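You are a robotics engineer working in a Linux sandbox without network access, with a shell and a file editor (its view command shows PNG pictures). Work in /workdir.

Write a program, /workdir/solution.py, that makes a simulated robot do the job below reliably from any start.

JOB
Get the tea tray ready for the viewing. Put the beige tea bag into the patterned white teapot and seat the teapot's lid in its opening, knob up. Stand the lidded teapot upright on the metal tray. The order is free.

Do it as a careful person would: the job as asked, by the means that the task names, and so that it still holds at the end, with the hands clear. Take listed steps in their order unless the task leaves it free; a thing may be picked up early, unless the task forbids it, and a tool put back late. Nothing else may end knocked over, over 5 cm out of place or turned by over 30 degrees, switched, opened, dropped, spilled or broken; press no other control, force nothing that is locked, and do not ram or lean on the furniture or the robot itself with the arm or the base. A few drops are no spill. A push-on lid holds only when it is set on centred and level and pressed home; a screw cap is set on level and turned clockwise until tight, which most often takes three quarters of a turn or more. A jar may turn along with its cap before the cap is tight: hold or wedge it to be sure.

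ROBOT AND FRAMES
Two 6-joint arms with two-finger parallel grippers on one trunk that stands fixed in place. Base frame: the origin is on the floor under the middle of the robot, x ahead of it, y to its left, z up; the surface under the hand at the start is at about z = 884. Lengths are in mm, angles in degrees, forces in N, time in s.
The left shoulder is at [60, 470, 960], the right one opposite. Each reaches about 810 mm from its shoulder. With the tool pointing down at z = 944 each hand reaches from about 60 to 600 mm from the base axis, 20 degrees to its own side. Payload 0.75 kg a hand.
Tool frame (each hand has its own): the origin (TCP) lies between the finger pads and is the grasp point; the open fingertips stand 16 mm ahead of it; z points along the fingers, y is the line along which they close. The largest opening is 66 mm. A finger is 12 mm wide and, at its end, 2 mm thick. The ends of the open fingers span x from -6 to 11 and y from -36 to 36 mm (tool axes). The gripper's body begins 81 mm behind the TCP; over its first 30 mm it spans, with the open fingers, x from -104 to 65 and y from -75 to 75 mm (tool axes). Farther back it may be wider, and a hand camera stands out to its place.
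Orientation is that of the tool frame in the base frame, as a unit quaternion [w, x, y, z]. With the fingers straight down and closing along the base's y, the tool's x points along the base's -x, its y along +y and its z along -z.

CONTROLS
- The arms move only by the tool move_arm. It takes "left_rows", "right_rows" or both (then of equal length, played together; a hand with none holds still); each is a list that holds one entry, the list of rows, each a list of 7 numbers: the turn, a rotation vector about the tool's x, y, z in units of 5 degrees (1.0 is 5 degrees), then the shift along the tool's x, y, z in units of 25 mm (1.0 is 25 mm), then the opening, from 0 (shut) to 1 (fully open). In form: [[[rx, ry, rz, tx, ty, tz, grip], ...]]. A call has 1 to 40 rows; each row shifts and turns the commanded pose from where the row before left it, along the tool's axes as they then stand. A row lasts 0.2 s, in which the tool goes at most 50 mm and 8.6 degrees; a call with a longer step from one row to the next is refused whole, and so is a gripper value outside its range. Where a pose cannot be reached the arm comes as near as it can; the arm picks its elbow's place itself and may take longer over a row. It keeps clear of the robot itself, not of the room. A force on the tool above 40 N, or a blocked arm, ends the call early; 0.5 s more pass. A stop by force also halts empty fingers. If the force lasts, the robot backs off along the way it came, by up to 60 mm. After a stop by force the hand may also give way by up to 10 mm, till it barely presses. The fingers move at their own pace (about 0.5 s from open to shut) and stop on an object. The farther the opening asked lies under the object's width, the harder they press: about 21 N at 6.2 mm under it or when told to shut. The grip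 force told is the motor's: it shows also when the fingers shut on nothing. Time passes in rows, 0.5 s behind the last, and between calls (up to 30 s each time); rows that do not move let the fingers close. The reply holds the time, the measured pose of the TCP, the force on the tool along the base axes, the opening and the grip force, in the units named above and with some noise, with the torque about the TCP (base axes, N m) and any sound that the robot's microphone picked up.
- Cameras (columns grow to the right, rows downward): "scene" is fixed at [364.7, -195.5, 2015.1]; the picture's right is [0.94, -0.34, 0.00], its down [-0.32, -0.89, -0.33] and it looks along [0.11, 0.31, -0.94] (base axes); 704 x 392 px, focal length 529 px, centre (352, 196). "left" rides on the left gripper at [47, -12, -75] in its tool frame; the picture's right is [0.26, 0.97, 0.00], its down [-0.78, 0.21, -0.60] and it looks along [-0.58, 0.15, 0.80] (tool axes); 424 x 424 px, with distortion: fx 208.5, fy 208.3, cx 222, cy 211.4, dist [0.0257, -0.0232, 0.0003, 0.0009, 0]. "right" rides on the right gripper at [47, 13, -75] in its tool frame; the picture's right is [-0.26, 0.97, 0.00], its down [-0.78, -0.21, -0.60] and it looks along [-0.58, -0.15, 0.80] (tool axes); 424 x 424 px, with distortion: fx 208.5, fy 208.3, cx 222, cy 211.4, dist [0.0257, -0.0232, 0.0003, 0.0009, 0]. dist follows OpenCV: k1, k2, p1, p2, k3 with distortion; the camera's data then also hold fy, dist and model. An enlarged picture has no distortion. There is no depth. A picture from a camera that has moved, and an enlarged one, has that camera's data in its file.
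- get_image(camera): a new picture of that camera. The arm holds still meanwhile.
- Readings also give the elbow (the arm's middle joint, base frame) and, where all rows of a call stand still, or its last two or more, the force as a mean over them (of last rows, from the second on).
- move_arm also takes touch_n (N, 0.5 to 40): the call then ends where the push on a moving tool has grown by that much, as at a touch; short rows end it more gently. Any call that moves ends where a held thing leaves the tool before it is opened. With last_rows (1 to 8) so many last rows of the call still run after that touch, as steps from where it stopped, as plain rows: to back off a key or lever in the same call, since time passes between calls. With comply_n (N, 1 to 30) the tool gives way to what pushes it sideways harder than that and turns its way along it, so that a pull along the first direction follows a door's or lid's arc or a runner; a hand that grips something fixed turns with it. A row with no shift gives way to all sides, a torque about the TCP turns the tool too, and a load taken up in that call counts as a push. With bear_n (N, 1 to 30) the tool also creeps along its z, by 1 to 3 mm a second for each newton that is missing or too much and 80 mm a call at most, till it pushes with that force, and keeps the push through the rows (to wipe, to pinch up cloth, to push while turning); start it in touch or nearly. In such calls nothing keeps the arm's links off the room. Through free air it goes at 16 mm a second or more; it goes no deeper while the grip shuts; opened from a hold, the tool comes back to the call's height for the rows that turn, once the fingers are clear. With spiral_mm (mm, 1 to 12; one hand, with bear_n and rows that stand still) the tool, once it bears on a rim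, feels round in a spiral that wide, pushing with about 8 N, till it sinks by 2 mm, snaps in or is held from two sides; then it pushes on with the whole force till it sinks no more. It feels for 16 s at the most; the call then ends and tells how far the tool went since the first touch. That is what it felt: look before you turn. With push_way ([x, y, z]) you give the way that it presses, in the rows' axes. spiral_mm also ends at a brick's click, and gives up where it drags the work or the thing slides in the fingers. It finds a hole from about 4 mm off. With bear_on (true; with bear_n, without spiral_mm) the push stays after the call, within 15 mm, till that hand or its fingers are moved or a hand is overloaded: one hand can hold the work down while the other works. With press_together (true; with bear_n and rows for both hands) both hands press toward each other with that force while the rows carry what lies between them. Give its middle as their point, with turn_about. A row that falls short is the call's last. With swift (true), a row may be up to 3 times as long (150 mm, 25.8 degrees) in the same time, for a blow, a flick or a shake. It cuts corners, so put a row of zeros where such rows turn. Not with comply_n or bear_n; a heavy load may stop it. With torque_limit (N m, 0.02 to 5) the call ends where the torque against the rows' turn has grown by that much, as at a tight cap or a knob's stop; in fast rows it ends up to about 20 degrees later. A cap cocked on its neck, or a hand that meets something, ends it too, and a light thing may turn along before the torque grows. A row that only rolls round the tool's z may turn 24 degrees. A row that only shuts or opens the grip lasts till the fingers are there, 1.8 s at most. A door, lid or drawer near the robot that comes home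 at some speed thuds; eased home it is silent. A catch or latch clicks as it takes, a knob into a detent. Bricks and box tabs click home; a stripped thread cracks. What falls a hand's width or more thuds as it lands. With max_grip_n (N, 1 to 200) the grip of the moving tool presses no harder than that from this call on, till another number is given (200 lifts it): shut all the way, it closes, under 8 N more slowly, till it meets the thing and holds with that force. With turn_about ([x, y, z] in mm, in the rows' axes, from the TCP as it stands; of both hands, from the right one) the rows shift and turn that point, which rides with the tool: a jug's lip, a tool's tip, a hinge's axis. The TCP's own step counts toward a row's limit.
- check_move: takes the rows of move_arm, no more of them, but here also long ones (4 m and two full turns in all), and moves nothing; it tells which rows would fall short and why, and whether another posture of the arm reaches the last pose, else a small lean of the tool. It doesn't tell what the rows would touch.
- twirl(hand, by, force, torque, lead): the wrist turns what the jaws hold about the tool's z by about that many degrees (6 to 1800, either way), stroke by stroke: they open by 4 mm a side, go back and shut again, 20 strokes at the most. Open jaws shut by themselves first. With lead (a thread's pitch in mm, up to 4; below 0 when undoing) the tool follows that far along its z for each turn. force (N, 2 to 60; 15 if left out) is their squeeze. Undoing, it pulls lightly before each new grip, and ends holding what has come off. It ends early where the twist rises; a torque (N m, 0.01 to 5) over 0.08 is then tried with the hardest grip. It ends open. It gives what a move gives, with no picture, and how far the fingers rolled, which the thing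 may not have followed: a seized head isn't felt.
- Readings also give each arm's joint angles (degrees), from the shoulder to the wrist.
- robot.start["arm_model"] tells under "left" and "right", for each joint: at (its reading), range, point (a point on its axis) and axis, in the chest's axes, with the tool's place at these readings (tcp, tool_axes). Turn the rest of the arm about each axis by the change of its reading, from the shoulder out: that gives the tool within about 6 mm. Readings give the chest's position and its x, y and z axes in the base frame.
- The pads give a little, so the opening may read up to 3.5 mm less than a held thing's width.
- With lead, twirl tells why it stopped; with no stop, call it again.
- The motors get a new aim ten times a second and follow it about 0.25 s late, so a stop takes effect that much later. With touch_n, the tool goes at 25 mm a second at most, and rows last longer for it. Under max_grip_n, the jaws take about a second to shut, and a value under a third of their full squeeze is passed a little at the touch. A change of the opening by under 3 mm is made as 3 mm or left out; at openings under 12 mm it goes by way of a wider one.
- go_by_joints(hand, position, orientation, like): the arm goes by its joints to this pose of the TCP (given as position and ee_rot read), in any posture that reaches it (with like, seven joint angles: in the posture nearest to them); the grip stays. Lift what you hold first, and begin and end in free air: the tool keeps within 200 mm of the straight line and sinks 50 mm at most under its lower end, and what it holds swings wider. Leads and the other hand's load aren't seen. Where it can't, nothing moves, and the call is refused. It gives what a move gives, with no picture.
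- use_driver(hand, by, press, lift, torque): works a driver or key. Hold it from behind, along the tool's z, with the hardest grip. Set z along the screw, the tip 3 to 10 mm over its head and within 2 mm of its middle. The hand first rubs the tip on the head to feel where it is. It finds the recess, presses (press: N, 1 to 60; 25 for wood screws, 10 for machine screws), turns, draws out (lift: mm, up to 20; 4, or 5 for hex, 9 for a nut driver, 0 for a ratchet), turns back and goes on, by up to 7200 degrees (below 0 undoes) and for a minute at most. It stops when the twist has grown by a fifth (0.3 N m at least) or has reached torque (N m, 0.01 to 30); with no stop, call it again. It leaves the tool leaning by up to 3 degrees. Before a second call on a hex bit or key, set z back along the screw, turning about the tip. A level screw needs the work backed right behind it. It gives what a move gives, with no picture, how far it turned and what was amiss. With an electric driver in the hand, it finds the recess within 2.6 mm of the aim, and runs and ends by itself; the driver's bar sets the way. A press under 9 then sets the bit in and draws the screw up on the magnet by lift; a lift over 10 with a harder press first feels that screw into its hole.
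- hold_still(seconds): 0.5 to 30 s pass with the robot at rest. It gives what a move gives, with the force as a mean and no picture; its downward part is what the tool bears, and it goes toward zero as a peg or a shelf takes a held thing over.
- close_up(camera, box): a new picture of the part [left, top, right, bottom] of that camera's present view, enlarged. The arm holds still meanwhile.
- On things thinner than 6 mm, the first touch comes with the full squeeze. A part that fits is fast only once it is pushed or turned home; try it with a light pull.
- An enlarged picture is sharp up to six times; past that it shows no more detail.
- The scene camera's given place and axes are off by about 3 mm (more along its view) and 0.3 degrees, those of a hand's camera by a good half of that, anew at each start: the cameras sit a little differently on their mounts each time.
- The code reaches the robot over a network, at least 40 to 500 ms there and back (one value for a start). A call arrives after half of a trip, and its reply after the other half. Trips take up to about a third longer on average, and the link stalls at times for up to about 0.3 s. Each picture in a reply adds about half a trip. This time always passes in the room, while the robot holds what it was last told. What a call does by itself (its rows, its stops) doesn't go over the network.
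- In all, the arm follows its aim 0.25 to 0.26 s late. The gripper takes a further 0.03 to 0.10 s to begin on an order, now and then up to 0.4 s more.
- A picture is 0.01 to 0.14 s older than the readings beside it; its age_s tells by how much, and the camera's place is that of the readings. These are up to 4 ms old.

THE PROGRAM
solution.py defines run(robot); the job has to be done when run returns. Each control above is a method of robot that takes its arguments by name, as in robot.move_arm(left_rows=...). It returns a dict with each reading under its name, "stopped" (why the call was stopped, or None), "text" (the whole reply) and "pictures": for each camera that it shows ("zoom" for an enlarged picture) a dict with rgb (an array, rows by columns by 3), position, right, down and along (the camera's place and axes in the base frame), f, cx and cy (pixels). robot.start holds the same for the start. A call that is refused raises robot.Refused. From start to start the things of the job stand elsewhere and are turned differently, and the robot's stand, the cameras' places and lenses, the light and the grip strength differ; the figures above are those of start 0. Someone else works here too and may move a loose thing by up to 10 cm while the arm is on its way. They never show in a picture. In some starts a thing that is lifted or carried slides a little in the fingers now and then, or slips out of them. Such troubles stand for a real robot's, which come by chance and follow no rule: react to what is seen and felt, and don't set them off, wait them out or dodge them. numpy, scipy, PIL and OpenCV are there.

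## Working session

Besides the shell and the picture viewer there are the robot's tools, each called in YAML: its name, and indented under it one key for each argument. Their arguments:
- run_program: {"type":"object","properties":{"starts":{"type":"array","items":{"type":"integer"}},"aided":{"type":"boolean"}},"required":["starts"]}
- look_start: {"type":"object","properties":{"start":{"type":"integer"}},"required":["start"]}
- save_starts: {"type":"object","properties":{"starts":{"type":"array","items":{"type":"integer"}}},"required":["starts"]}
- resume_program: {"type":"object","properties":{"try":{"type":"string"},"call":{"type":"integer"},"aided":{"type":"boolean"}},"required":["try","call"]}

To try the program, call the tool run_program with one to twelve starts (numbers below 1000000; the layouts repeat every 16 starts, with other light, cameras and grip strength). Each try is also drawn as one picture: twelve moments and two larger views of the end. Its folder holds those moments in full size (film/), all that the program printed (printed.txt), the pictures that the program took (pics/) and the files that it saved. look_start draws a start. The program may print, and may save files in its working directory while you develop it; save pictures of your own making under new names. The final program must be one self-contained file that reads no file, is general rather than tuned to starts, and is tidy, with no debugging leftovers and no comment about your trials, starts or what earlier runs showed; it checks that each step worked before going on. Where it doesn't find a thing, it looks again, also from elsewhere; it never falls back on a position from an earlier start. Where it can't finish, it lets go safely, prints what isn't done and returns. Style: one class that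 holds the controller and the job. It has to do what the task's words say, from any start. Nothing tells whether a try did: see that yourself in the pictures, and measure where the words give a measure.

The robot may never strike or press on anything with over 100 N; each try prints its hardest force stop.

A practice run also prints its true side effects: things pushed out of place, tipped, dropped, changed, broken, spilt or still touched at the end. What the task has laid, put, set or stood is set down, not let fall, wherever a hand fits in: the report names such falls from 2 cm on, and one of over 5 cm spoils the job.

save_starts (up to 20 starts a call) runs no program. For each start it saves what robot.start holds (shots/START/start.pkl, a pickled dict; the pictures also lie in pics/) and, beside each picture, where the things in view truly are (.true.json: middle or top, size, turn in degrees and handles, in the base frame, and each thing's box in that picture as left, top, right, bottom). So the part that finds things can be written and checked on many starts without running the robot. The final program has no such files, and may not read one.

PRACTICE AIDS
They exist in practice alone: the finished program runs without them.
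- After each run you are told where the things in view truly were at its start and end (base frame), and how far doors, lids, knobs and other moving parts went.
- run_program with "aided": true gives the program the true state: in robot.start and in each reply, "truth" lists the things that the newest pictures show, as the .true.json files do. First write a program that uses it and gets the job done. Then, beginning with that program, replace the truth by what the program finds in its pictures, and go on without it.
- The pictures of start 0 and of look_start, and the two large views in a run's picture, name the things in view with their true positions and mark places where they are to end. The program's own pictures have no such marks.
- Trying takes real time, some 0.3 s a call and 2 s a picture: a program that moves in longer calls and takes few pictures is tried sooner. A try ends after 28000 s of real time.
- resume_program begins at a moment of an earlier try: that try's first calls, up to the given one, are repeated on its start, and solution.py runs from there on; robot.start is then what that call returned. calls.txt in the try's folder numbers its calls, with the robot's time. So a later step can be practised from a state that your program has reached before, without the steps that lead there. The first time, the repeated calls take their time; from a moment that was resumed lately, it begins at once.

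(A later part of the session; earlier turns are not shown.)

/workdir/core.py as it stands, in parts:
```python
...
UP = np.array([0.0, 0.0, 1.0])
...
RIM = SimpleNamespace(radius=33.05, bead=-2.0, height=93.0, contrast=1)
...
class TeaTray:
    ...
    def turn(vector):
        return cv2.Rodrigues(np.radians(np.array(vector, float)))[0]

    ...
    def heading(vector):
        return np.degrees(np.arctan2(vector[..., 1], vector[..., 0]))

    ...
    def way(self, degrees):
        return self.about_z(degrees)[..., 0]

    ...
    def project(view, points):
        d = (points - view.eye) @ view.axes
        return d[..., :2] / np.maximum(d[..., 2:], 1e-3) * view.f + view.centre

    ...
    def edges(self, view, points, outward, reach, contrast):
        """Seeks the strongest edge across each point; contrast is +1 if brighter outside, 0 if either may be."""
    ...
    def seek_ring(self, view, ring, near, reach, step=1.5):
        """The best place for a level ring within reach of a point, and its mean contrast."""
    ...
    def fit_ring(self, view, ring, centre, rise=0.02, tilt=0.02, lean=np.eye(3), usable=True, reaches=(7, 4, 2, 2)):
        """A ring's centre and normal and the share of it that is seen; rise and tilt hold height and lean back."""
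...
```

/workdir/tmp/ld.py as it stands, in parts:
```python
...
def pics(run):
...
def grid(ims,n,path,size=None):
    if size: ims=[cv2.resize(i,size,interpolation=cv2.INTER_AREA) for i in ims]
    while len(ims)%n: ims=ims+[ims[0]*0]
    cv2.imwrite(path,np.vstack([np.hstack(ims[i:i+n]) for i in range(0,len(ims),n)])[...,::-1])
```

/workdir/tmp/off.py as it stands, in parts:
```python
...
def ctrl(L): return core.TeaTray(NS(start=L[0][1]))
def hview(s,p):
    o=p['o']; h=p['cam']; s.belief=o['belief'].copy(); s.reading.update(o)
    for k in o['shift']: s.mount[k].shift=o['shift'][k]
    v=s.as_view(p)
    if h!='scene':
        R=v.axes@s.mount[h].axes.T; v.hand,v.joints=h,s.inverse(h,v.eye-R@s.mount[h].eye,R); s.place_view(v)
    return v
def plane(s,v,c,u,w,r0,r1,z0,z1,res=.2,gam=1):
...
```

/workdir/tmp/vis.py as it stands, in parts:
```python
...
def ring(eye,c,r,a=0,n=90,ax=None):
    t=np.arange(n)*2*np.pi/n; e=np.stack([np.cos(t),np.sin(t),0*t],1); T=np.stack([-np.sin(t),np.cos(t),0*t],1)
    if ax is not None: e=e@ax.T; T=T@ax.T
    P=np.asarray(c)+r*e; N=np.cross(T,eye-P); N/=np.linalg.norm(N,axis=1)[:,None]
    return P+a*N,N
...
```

```bash
cd /workdir && cat dev.py exp.py; ls tmp runs; cat tmp/ld.py tmp/off.py tmp/lay.py; nproc; free -g
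```

```text
import pickle
np.set_printoptions(precision=1,suppress=True,linewidth=160)
class Dev(TeaTray):
    def __init__(s,robot):
        s.log=[('start',robot.start)]; s.T={}; s.tag=''; s.notes=[]
        s.eat(robot.start)
        super().__init__(robot)
    def eat(s,o):
        for t in o.get('truth',[]) or []:
            if t['name']=='teacup':
                s.T['cups']=[c for c in s.T.get('cups',[]) if np.linalg.norm(np.subtract(c['centre'],t['centre']))>60]+[t]
            else: s.T.setdefault(t['name'],{}).update(t)
    def call(s,control,**a):
        o=super().call(control,**a); s.eat(o)
        s.log.append(('pic' if o.get('pictures') else 'move',dict(o,tag=s.tag,cam=a.get('camera'),args=a,belief=s.belief.copy(),shift={h:m.shift for h,m in s.mount.items()},T=pickle.loads(pickle.dumps(s.T)))))
        if o.get('stopped'): s.note('   STOP',o['stopped'])
        return o
    def note(s,*a): s.notes.append(' '.join(str(x) for x in ('#%d'%(len(s.log)-1),)+a))
    def save(s):
        pickle.dump(s.log,open('log.pkl','wb')); open('notes.txt','w').write('\n'.join(s.notes)+'\n')
    def pot_truth(s):
        t=s.T['teapot']; return np.r_[t['centre'][:2],t['centre'][2]-47]+2.8*s.way(t['yaw']),t['yaw']
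    def tr(s):
        b,p,l=s.T.get('tea bag',{}),s.T['teapot'],s.T['teapot lid']
        return 'bag %s pot %s %s tilt %s lid %s tilt %s'%(b.get('centre'),p['centre'],p['yaw'],p['tilt'],l['centre'],l['tilt'])
    def peek(s,h,tag):
        s.tag=tag; s.hand_view(h,[0,0,424,424])
        if tag in('handle near','pot down','lid down'): s.scene_view(np.array(s.T['teapot']['centre']),200)
        s.tag=''; s.note(tag,s.true_pose(h)[0],'w',s.reading[h+'_grip_width'],s.tr())
    def survey(s):
        for h in SIDES: s.park(h)
        s.tag='full'; s.scene_view(); s.tag='wide'; s.scene_view(np.array([520,140,900.]),400)
        for n,k,r in(('pot','teapot',130),('lid','teapot lid',60),('bag','tea bag',60)):
            s.tag=n; s.scene_view(np.array(s.T[k]['centre']),r)
        s.tag='tray'; s.scene_view(np.array(s.T['tea tray']['top']),230); s.tag=''
        at,yaw=s.pot_truth(); at[2]=885
        s.pot=SimpleNamespace(at=at,yaw=yaw,lidded=False); s.learn_from_scene('pot',at); s.front=at[0]
        s.lid=np.r_[s.T['teapot lid']['centre'][:2],885.]; s.bag=SimpleNamespace(at=np.r_[s.T['tea bag']['centre'][:2],885.],yaw=0)
        t=s.T['tea tray']; s.tray=SimpleNamespace(at=np.array(t['top']),yaw=t['yaw'])
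        s.cups=[s.tray.at+s.about_z(t['yaw'])@[x,y,0] for x,y in((-145,-80),(30,-85))]
    def see_pot(s,h):
        s.tag='see pot lidded' if s.pot.lidded else 'see pot'; v=s.hand_view(h); s.tag=''
        if not s.mount[h].shift.any(): s.note('mount',s.find_mount(v),s.mount[h].shift)
        c,yaw=s.pot_truth(); c[2]=s.pot.at[2]
        if np.linalg.norm(c-s.pot.at)>15:
            s.note('POT MOVED',s.pot.at,c); s.forget('pot'); s.pot.at=c; s.pot.yaw=yaw
            return s.see_pot(h)
        ring,up=(LID,LID_SEAT+LID.height) if s.pot.lidded else (RIM,RIM.height)
        x,_=s.seek_ring(v,ring,c+up*UP,30 if not s.pot.lidded else 9); x,n,q=s.fit_ring(v,ring,x); x0=x-c-up*UP
        if q>.5:
            x=s.learn_from_hand(v,'pot',x,n,c[2]+up,[.7,.7,1.2,3,3] if s.pot.lidded else [.7,.7,.9,.7,.7]); s.pot.at=np.r_[x[:2],c[2]]
        s.pot.yaw=yaw
        s.note('see pot',x0,np.degrees(n[:2]),round(q,2),'->',x-c-up*UP)
    def see_lid(s,h):
        s.tag='see lid'; v=s.hand_view(h); s.tag=''
        c=np.r_[s.T['teapot lid']['centre'][:2],885.]
        if np.linalg.norm(c-s.lid)>15:
            s.note('LID MOVED',s.lid,c); s.forget('lid'); s.lid=c
            return
        x,_=s.seek_ring(v,LID,c+7*UP,20); x,n,q=s.fit_ring(v,LID,x); x0=x-c-7*UP
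        if q>.5:
            x=s.learn_from_hand(v,'lid',x,n,892,[.7,.7,1.2,3,3]); s.lid=np.r_[x[:2],885]
        s.note('see lid',x0,np.degrees(n[:2]),round(q,2),'->',x-c-7*UP)
    def see_cup(s,h,c):
        s.tag='see cup'; v=s.hand_view(h); s.tag=''
        x,_=s.seek_ring(v,CUP,c+CUP.height*UP,30); x,n,q=s.fit_ring(v,CUP,x)
        s.note('see cup',x-c-CUP.height*UP,np.degrees(n[:2]),round(q,2))
    def see_bag(s,h):
        s.tag='see bag'; v=s.hand_view(h); s.tag=''
        c=np.r_[s.T['tea bag']['centre'][:2],885.]
        if np.linalg.norm(c-s.bag.at)>15: s.note('BAG MOVED',s.bag.at,c)
        g=np.arange(-60,60.1,1.); P=c+8*UP+np.stack(np.meshgrid(g,g,[0.]),-1)[:,:,0]
        im=s.sample(v.rgb.astype(np.float32),s.project(v,P)); y=np.nan_to_num((im[...,0]-im[...,2])/(im.sum(-1)+60)); y=cv2.GaussianBlur(y,(0,0),1)
        ok=np.nan_to_num(im.mean(-1))>90; y=(y-np.median(y[ok]))*ok
        m=(y>.5*np.percentile(y,96)).astype(np.uint8); cs=cv2.findContours(m,0,1)[0]
        (u,w),sz,ang=cv2.minAreaRect(max(cs,key=cv2.contourArea))
        s.bag.at=c+[u-60,w-60,0]; s.bag.yaw=ang; s.note('see bag',s.bag.at-c,np.array(sz),round(ang))
def run(robot):
    s=Dev(robot)
    try:
        s.survey(); s.put_bag_in(); s.put_lid_on()
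        for _ in range(4):
            if s.put_pot_on_tray(): break
        for h in SIDES: s.park(h)
        s.tag='end wide'; s.scene_view(np.array([520,140,900.]),400); s.tag='end pot'; s.scene_view(s.pot.at,130); s.note('end',s.tr())
    finally: s.save()
runs:
002_start0
003_start0
004_start0
004_start11
004_start13
004_start14
004_start2
004_start3
004_start7
004_start8
005_start1
006_start0
007_start8
008_start8
010_start4
011_start11
011_start13
011_start19
011_start2
011_start25
011_start7

tmp:
a.png
b.png
lay.py
ld.py
lib0.py
m0.png
m1.png
m1.py
m2.png
m2.py
m3.png
m3.py
m4.py
m5.py
m6.py
m7.py
m8.py
m9.py
mont.py
n1.py
n10.py
n11.py
n2.py
n3.py
n4.py
n5.py
n6.py
n7.py
n8.py
n9.py
obs.pkl
off.py
vis.py
import pickle,cv2,numpy as np,glob
np.set_printoptions(precision=2,suppress=True,linewidth=160)
def pics(run):
    L=pickle.load(open(f'/workdir/runs/{run}/log.pkl','rb'))
    out=[]
    for k,o in L:
        if k!='pic': last=o
        if k=='pic':
            o={**last,**o}
            p=dict(list(o['pictures'].values())[0]); p.update(tag=o['tag'],cam=o['cam'],o=o); out.append(p)
    return L,out
def grid(ims,n,path,size=None):
    if size: ims=[cv2.resize(i,size,interpolation=cv2.INTER_AREA) for i in ims]
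    while len(ims)%n: ims=ims+[ims[0]*0]
    cv2.imwrite(path,np.vstack([np.hstack(ims[i:i+n]) for i in range(0,len(ims),n)])[...,::-1])
import sys; sys.path.insert(0,'/workdir')
from ld import *
import importlib, core
from types import SimpleNamespace as NS
def ctrl(L): return core.TeaTray(NS(start=L[0][1]))
def hview(s,p):
    o=p['o']; h=p['cam']; s.belief=o['belief'].copy(); s.reading.update(o)
    for k in o['shift']: s.mount[k].shift=o['shift'][k]
    v=s.as_view(p)
    if h!='scene':
        R=v.axes@s.mount[h].axes.T; v.hand,v.joints=h,s.inverse(h,v.eye-R@s.mount[h].eye,R); s.place_view(v)
    return v
def plane(s,v,c,u,w,r0,r1,z0,z1,res=.2,gam=1):
    a,b=np.meshgrid(np.arange(r0,r1,res),np.arange(z1,z0,-res))
    uv=s.project(v,c+a[...,None]*u+b[...,None]*w).astype(np.float32); im=cv2.remap(v.rgb,uv[...,0],uv[...,1],cv2.INTER_CUBIC)
    im=(255*(im/255.)**gam).astype(np.uint8)
    for r in range(int(np.ceil(r0/10))*10,r1,10):
        x=int((r-r0)/res); im[::3,x]=(255,0,0); cv2.putText(im,str(r),(x+1,12),0,.35,(0,0,255))
    for z in range(int(np.ceil(z0/10))*10+10,z1,10):
        y=int((z1-z)/res); im[y,::3]=(255,0,0); cv2.putText(im,str(z),(1,y-2),0,.35,(0,0,255))
    return im
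def last(n=1): return sorted(glob.glob('/workdir/runs/*'))[-n].split('/')[-1]
import sys; sys.path.insert(0,'/workdir/tmp')
from off import *
import json,glob
def layout(i):
    T={}
    for f in glob.glob(f'/workdir/shots/{i}/pics/*.true.json'):
        for t in json.load(open(f))['things']: T.setdefault(t['name'],t)
    w=lambda a:np.array([np.cos(np.radians(a)),np.sin(np.radians(a)),0])
    yaw=T['teapot']['yaw']; ty=T['tea tray']['yaw']; tr=np.array(T['tea tray']['top'])
    cups=[tr+x*w(ty)+y*w(ty+90) for x,y in((-145,-80),(30,-85))]
    return NS(pot=np.r_[T['teapot']['centre'][:2],885]+2.8*w(yaw),yaw=yaw,tray=tr,tray_yaw=ty,cups=cups,lid=np.r_[T['teapot lid']['centre'][:2],885],bag=np.r_[T['tea bag']['centre'][:2],885])
def fresh(i=0):
    return core.TeaTray(NS(start=pickle.load(open(f'/workdir/shots/{i}/start.pkl','rb'))))
2
               total        used        free      shared  buff/cache   available
Mem:               3           0           3           0           0           3
Swap:              0           0           0
```

```bash
cd /workdir; ls shots/0 shots/0/pics; cat shots/0/pics/000_scene.true.json | head -c 2500; cat shots/0/pics/000_scene.json; du -sh runs shots
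```

```text
shots/0:
pics
start.pkl

shots/0/pics:
000_left.json
000_left.png
000_left.true.json
000_right.json
000_right.png
000_right.true.json
000_scene.json
000_scene.png
000_scene.true.json
{"time_s": 0.0, "things": [{"name": "tea bag", "centre": [450.0, -20.0, 890.0], "corners": [[430.0, -2.0, 890.0], [429.0, -38.0, 890.0], [471.0, -38.0, 889.0], [470.0, -2.0, 890.0]], "top_z": 896.0, "box": [349, 272, 375, 297]}, {"name": "teapot", "centre": [440.0, 143.0, 932.0], "size": [202.0, 112.0, 95.0], "yaw": 51.0, "tilt": 0, "foot_top_z": [885.0, 980.0], "handles": [[501.0, 218.0, 940.0]], "box": [305, 168, 358, 251]}, {"name": "teapot lid", "centre": [464.0, 381.0, 901.0], "size": [69.0, 69.0, 32.0], "yaw": -86.0, "tilt": 0, "foot_top_z": [885.0, 917.0], "handles": [[464.0, 381.0, 914.0]], "box": [294, 110, 323, 136]}, {"name": "tea tray", "top": [707.0, 120.0, 889.0], "size": [330.0, 210.0], "yaw": 90.0}]}{"position": [364.7, -195.5, 2015.1], "right": [0.9397, -0.3421, 0.0], "down": [-0.323, -0.8873, -0.3291], "along": [0.1126, 0.3093, -0.9443], "f": 528.6, "cx": 352.0, "cy": 196.0, "age_s": 0.08}581M	runs
97M	shots
```

```bash
cd /workdir/tmp && cat > p1.py <<'E'
from ld import *
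ims=[]
for i in range(12):
    s=pickle.load(open(f'/workdir/shots/{i}/start.pkl','rb'))
    im=np.array(s['pictures']['scene']['rgb']).copy(); cv2.putText(im,str(i),(5,20),0,.7,(255,0,0),2); ims.append(im)
grid(ims,3,'a.png',(640,356))
E
python3 p1.py
```

```text
(no output)
```

View /workdir/tmp/a.png

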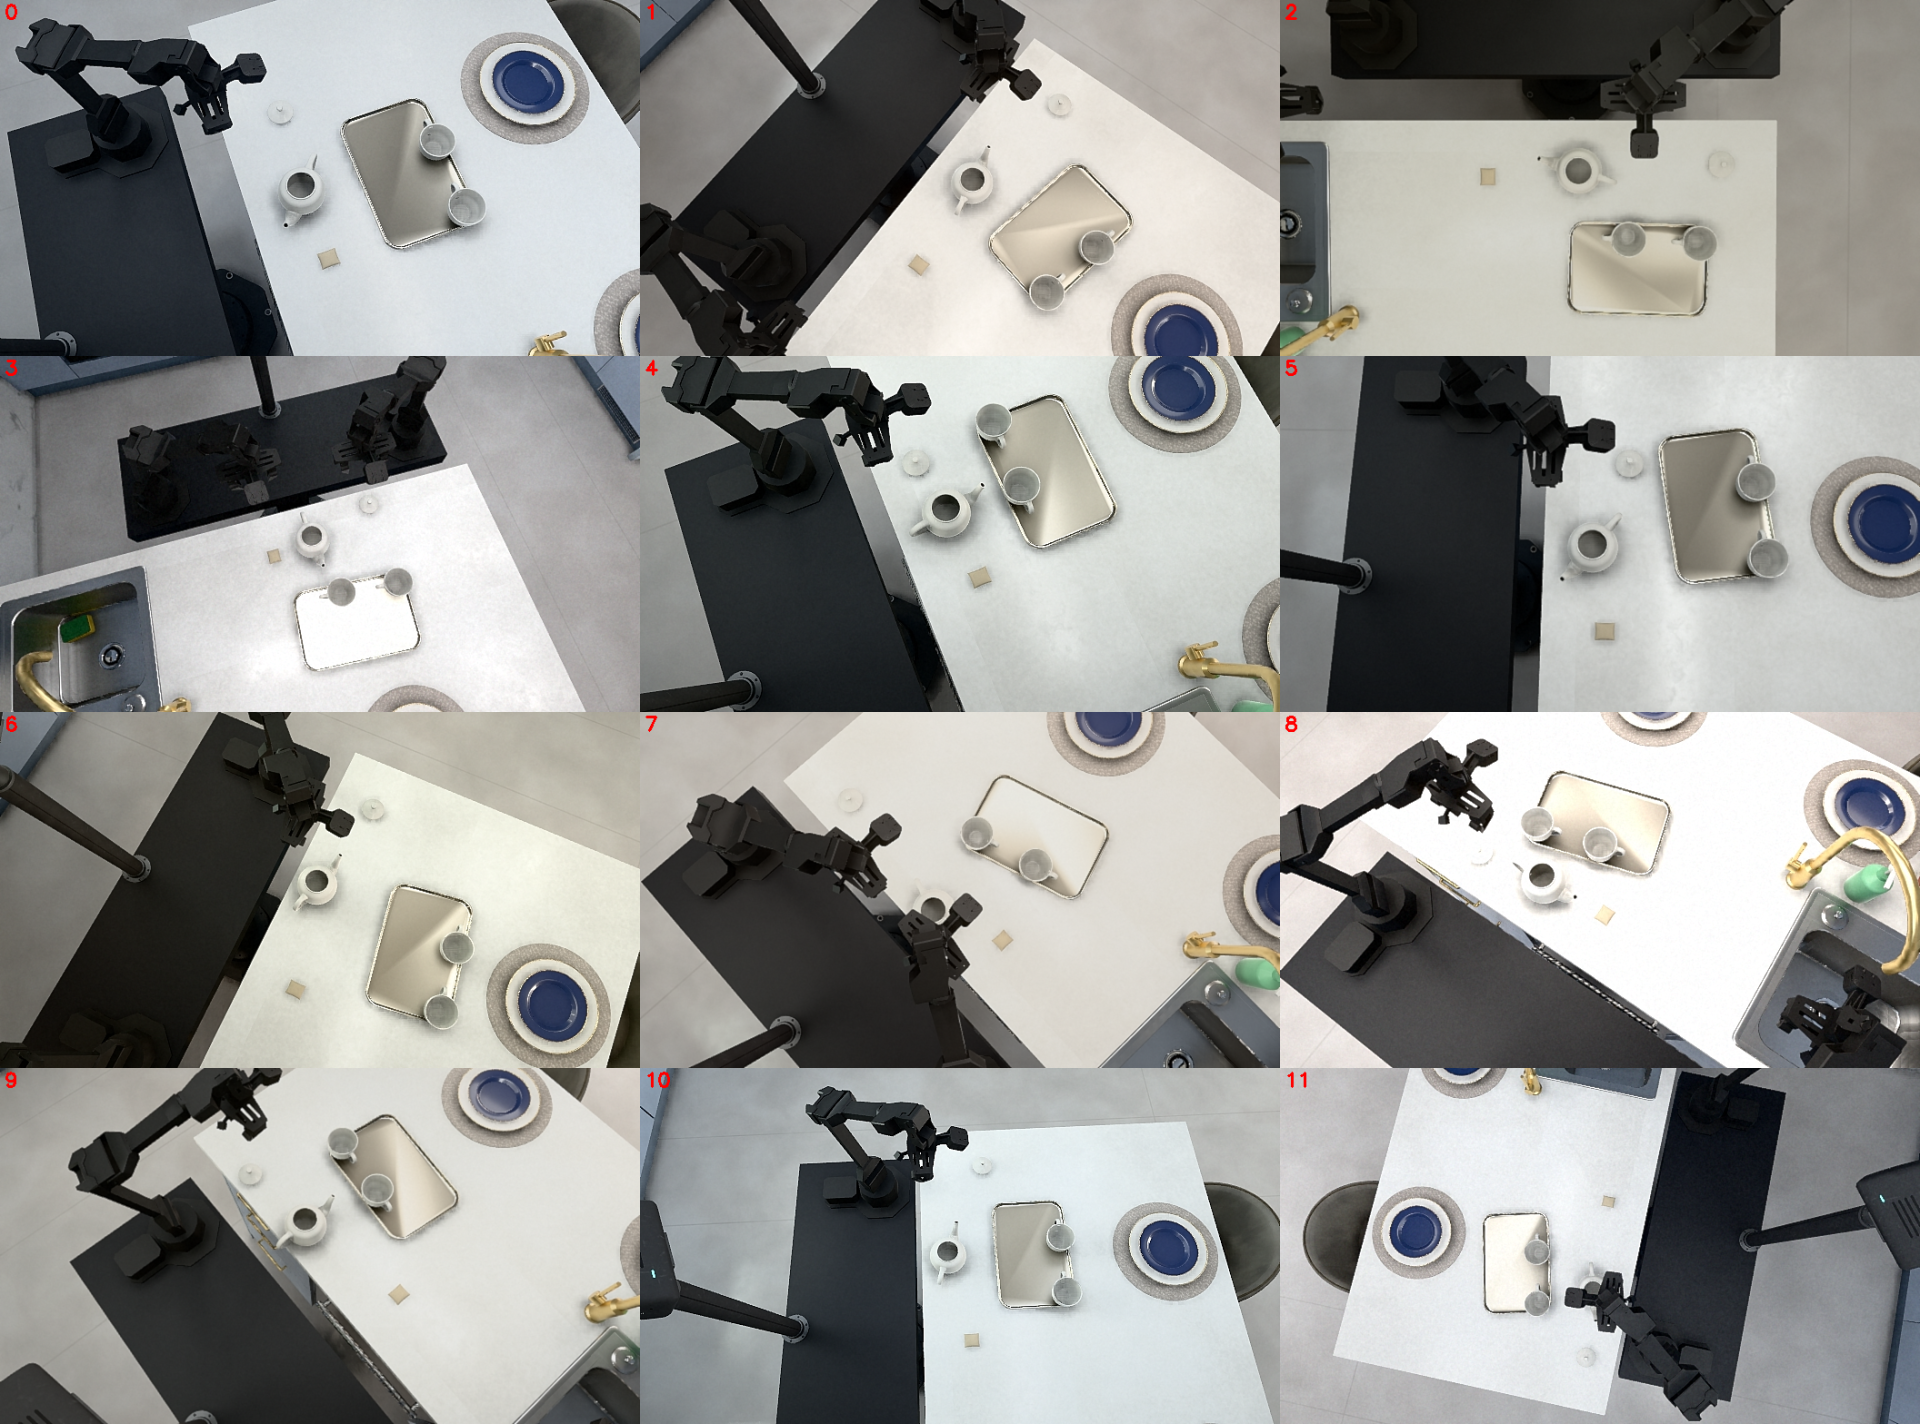

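```bash
cd /workdir/tmp && cat > p2.py <<'E'
from off import *
ims=[]
for r in ('011_start11','011_start13','011_start25','011_start7'):
    L,P=pics(r)
    print(r,[(p['tag'],p['cam'][0]) for p in P][6:] if r=='011_start11' else '')
    sel=[p for p in P if p['tag']=='see pot lidded'][:2]+[p for p in P if p['tag']=='handle far' ][-1:]+[p for p in P if p['tag']=='handle near' and p['cam']!='scene'][-1:]
    for p in sel:
        im=np.array(p['rgb']); im=(255*(im/255.)**2).astype(np.uint8); ims.append(im)
grid(ims,4,'a.png')
E
python3 p2.py
```

```text
011_start11 [('see pot', 'l'), ('see pot', 'l'), ('see pot', 'l'), ('see bag', 'l'), ('see bag', 'l'), ('bag held', 'l'), ('see pot', 'l'), ('bag over', 'l'), ('bag in', 'l'), ('see lid', 'l'), ('see lid', 'l'), ('lid held', 'l'), ('see pot', 'l'), ('see pot', 'l'), ('lid over', 'l'), ('lid down', 'l'), ('lid down', 's'), ('see pot lidded', 'l'), ('see pot lidded', 'l'), ('handle far', 'l'), ('handle near', 'l'), ('handle near', 's'), ('pot shut', 'l'), ('pot up', 'l'), ('pot carried', 'l'), ('pot down', 'l'), ('pot down', 's'), ('see pot lidded', 'l'), ('see cup', 'l'), ('see pot lidded', 'l'), ('handle far', 'l'), ('handle near', 'l'), ('handle near', 's'), ('pot shut', 'l'), ('pot up', 'l'), ('pot carried', 'l'), ('pot carried', 'l'), ('pot carried', 'l'), ('pot carried', 'l'), ('pot down', 'l'), ('pot down', 's'), ('see pot lidded', 'l'), ('end wide', 's'), ('end pot', 's')]
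011_start13 
011_start25 
011_start7 
```

View /workdir/tmp/a.png

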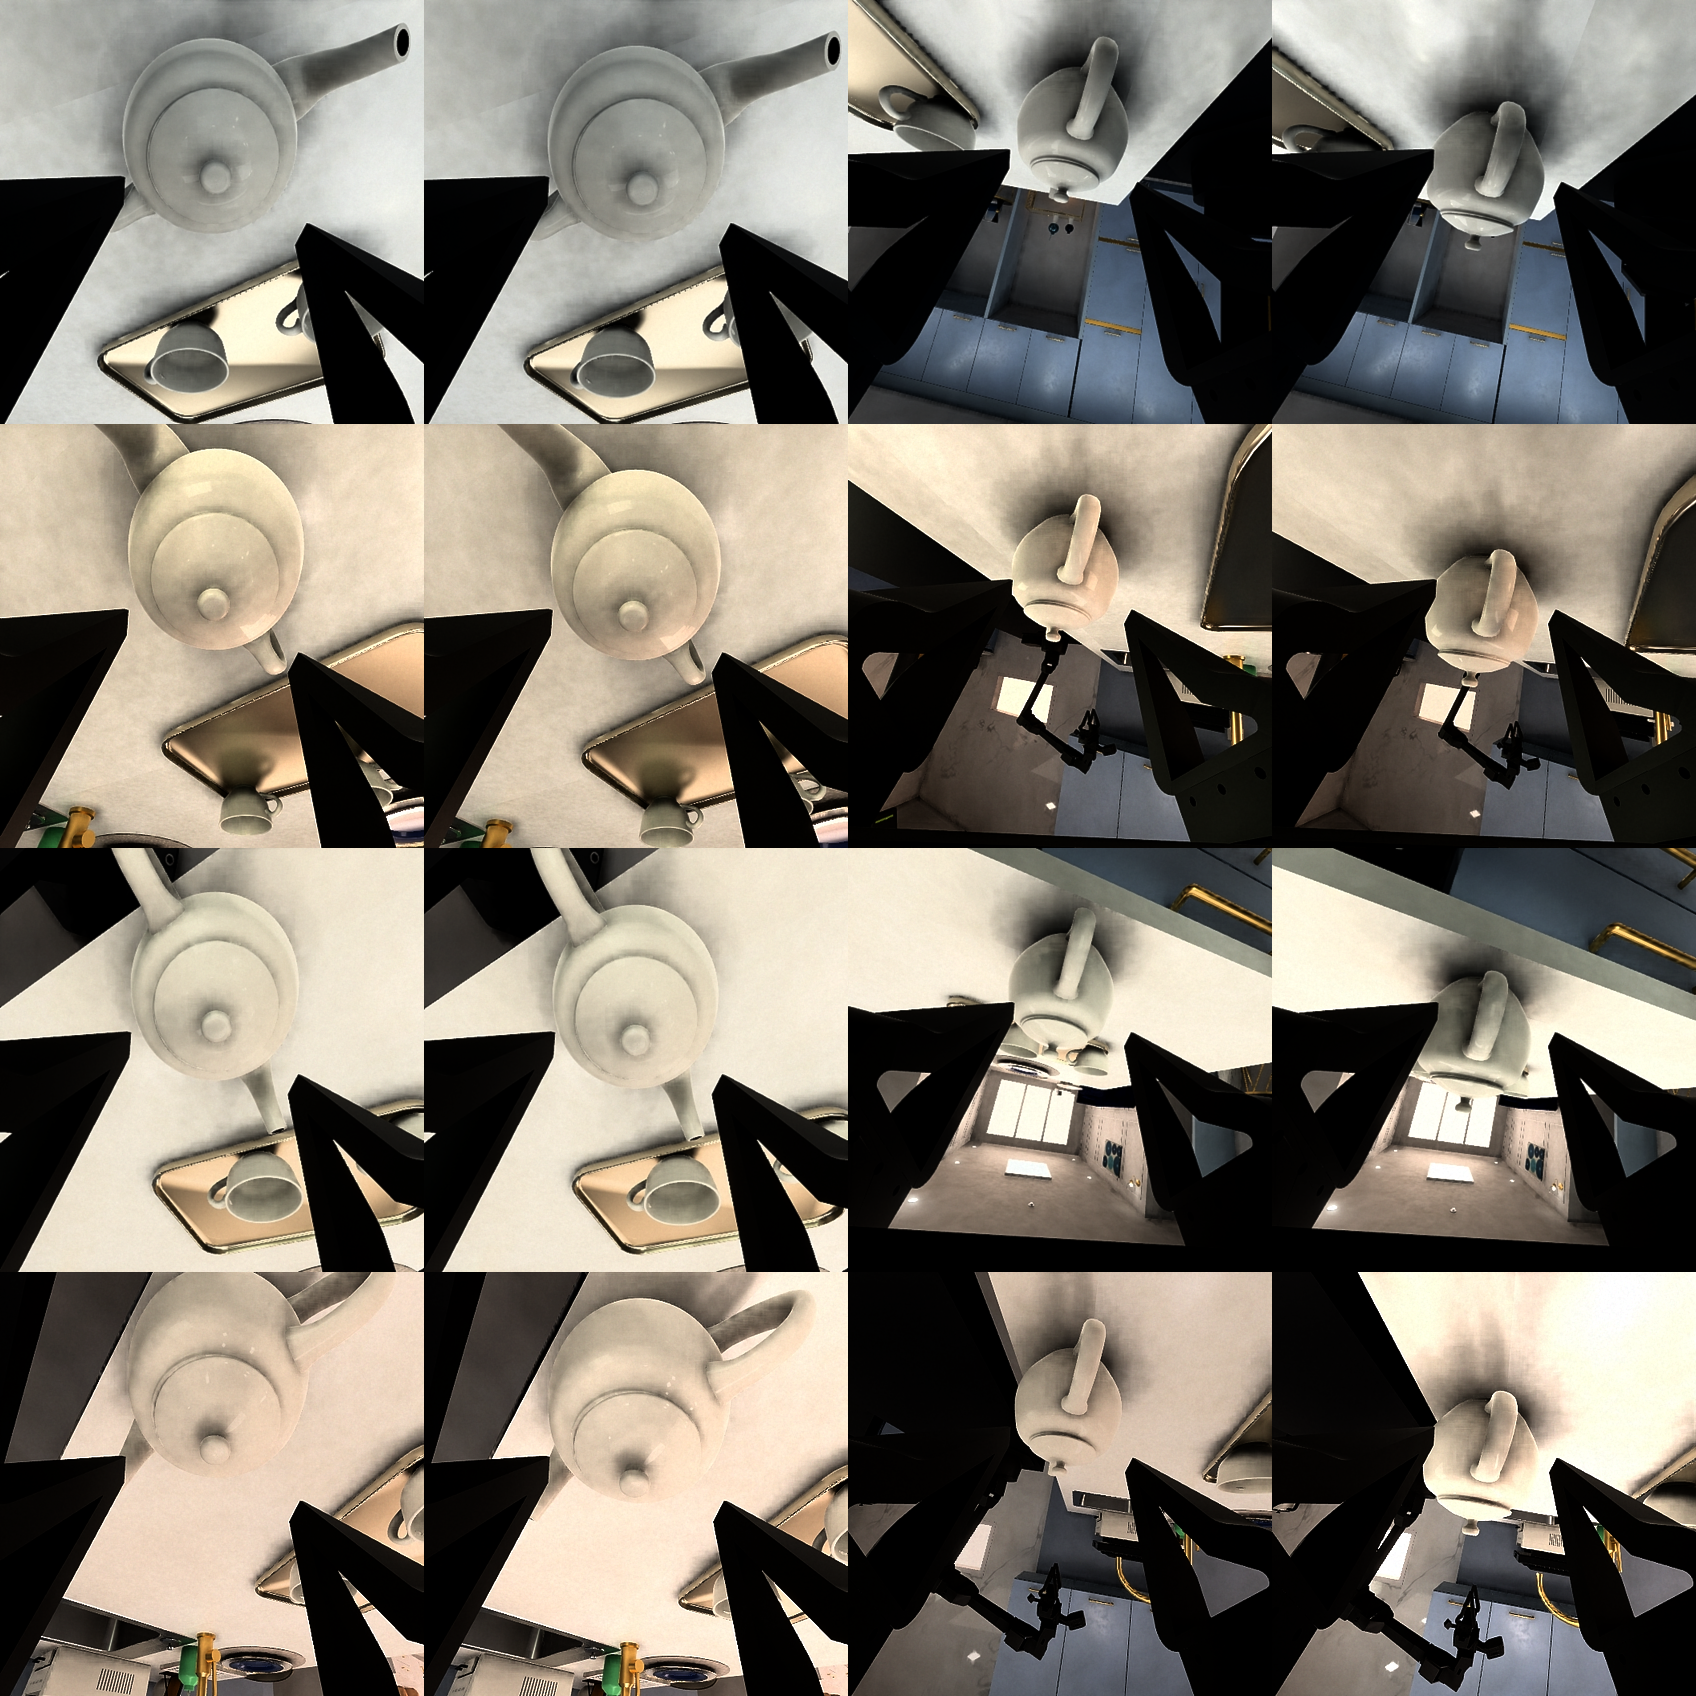

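```bash
cd /workdir/tmp && cat > p3.py <<'E'
from off import *
from scipy.optimize import least_squares
from core import *
import os
runs=['010_start4']+[r for r in sorted(os.listdir('../runs')) if r.startswith('011')]
def outl(view,ring,centre,lean=np.eye(3),count=90):
    a=np.arange(count)*2*np.pi/count
    spoke=np.stack([np.cos(a),np.sin(a),0*a],1)@lean.T
    pts=centre+ring[0]*spoke+ring[2]*lean[:,2]
    ray=view.eye-pts; d=np.linalg.norm(ray,axis=1,keepdims=True)
    out=np.cross(np.cross(lean[:,2],spoke),ray); out/=np.linalg.norm(out,axis=1,keepdims=True)
    s=ring[1]/d
    return pts+ring[1]*(np.sqrt(1-s*s)*out+s*ray/d),out
V=[]
for r in runs:
    L,P=pics(r); s=ctrl(L)
    for p in P:
        if p['tag']=='see pot' and p['o'][p['cam']+'_grip_width']>60:
            v=hview(s,p); t=p['o']['T']['teapot']; c=np.r_[t['centre'][:2],885]+2.8*s.way(t['yaw'])
            x,_=s.seek_ring(v,RIM,c+93*UP,30); x,n,q=s.fit_ring(v,RIM,x)
            if q>.8: V.append((v,x-93*n,s.turn(np.degrees(np.cross(UP,n)))))
print(len(V))
par=np.array([1,55.,45])
for reach in (10,6,3,2):
    D=[s.edges(v,*outl(v,par,c,R),reach,0) for v,c,R in V]
    def res(par): return np.concatenate([np.sum((s.project(v,outl(v,par,c,R)[0])-f)*n,1)[st>1] for (v,c,R),(f,n,st) in zip(V,D)])
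    par=least_squares(res,par,loss='cauchy',f_scale=.5).x; e=res(par); print(par,len(e),np.mean(abs(e)<.7),np.mean(abs(e)<1.5))
ims=[]
for v,c,R in V[::3][:8]:
    im=cv2.resize((255*(v.rgb/255.)**2).astype(np.uint8),None,fx=1,fy=1).copy()
    for u in s.project(v,outl(v,par,c,R)[0]): cv2.circle(im,tuple(int(round(k)) for k in u),0,(255,0,0),-1)
    ims.append(im)
grid(ims,4,'a.png')
E
python3 p3.py
```

```text
30
[ 3.52 53.05 46.07] 2567 0.1690689520841449 0.3054148811842618
[14.   42.38 52.85] 2509 0.2200079713033081 0.4037465125548027
[16.24 39.83 54.74] 2425 0.23216494845360824 0.4738144329896907
[16.32 39.7  54.79] 2352 0.258078231292517 0.5187074829931972
```

View /workdir/tmp/a.png

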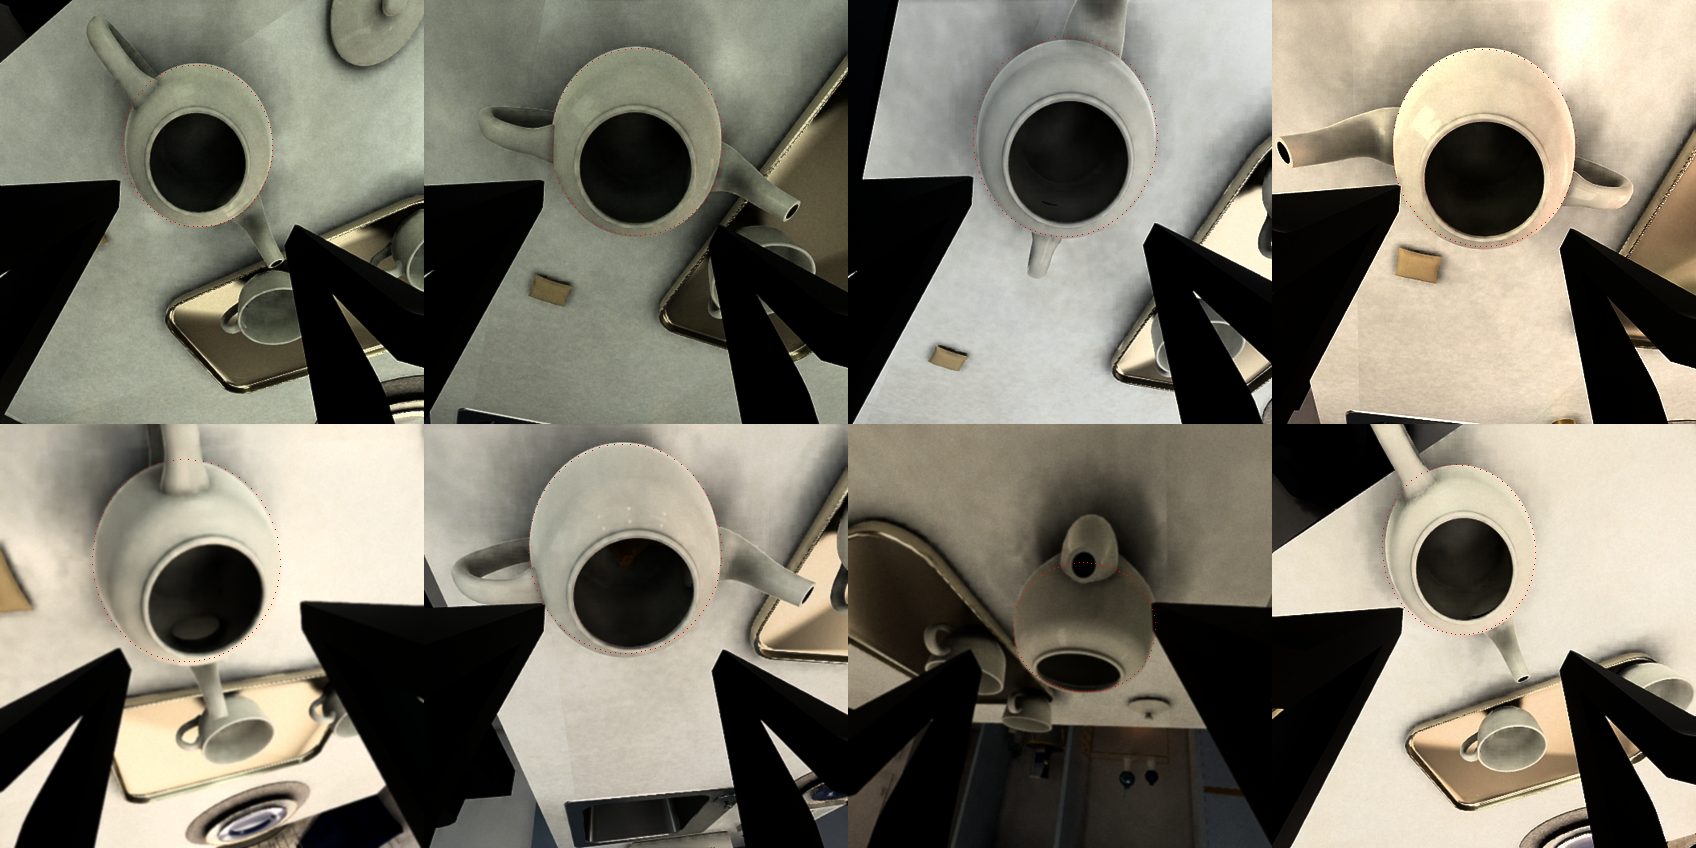

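```bash
cd /workdir/tmp && cat > p4.py <<'E'
from off import *
from core import *
ims=[]
for r,tag in (('011_start11','handle near'),('011_start13','handle near'),('011_start7','handle far')):
    L,P=pics(r); s=ctrl(L)
    p=[p for p in P if p['tag']==tag and p['cam']!='scene'][-1]
    v=hview(s,p); t=p['o']['T']['teapot']; c=np.r_[t['centre'][:2],885]+2.8*s.way(t['yaw'])
    d=v.eye-c; print(d,np.hypot(*d[:2])); u=s.way(s.heading(d)+90)
    ims.append(plane(s,v,c,u,UP,-70,70,-10,135,.25,2))
grid(ims,3,'a.png')
E
python3 p4.py
```

```text
[ -28.72 -172.55  117.26] 174.9205456904447
[ 94.53 155.95 114.25] 182.36770167875346
[ 28.67 180.07 169.2 ] 182.34284360330722
```

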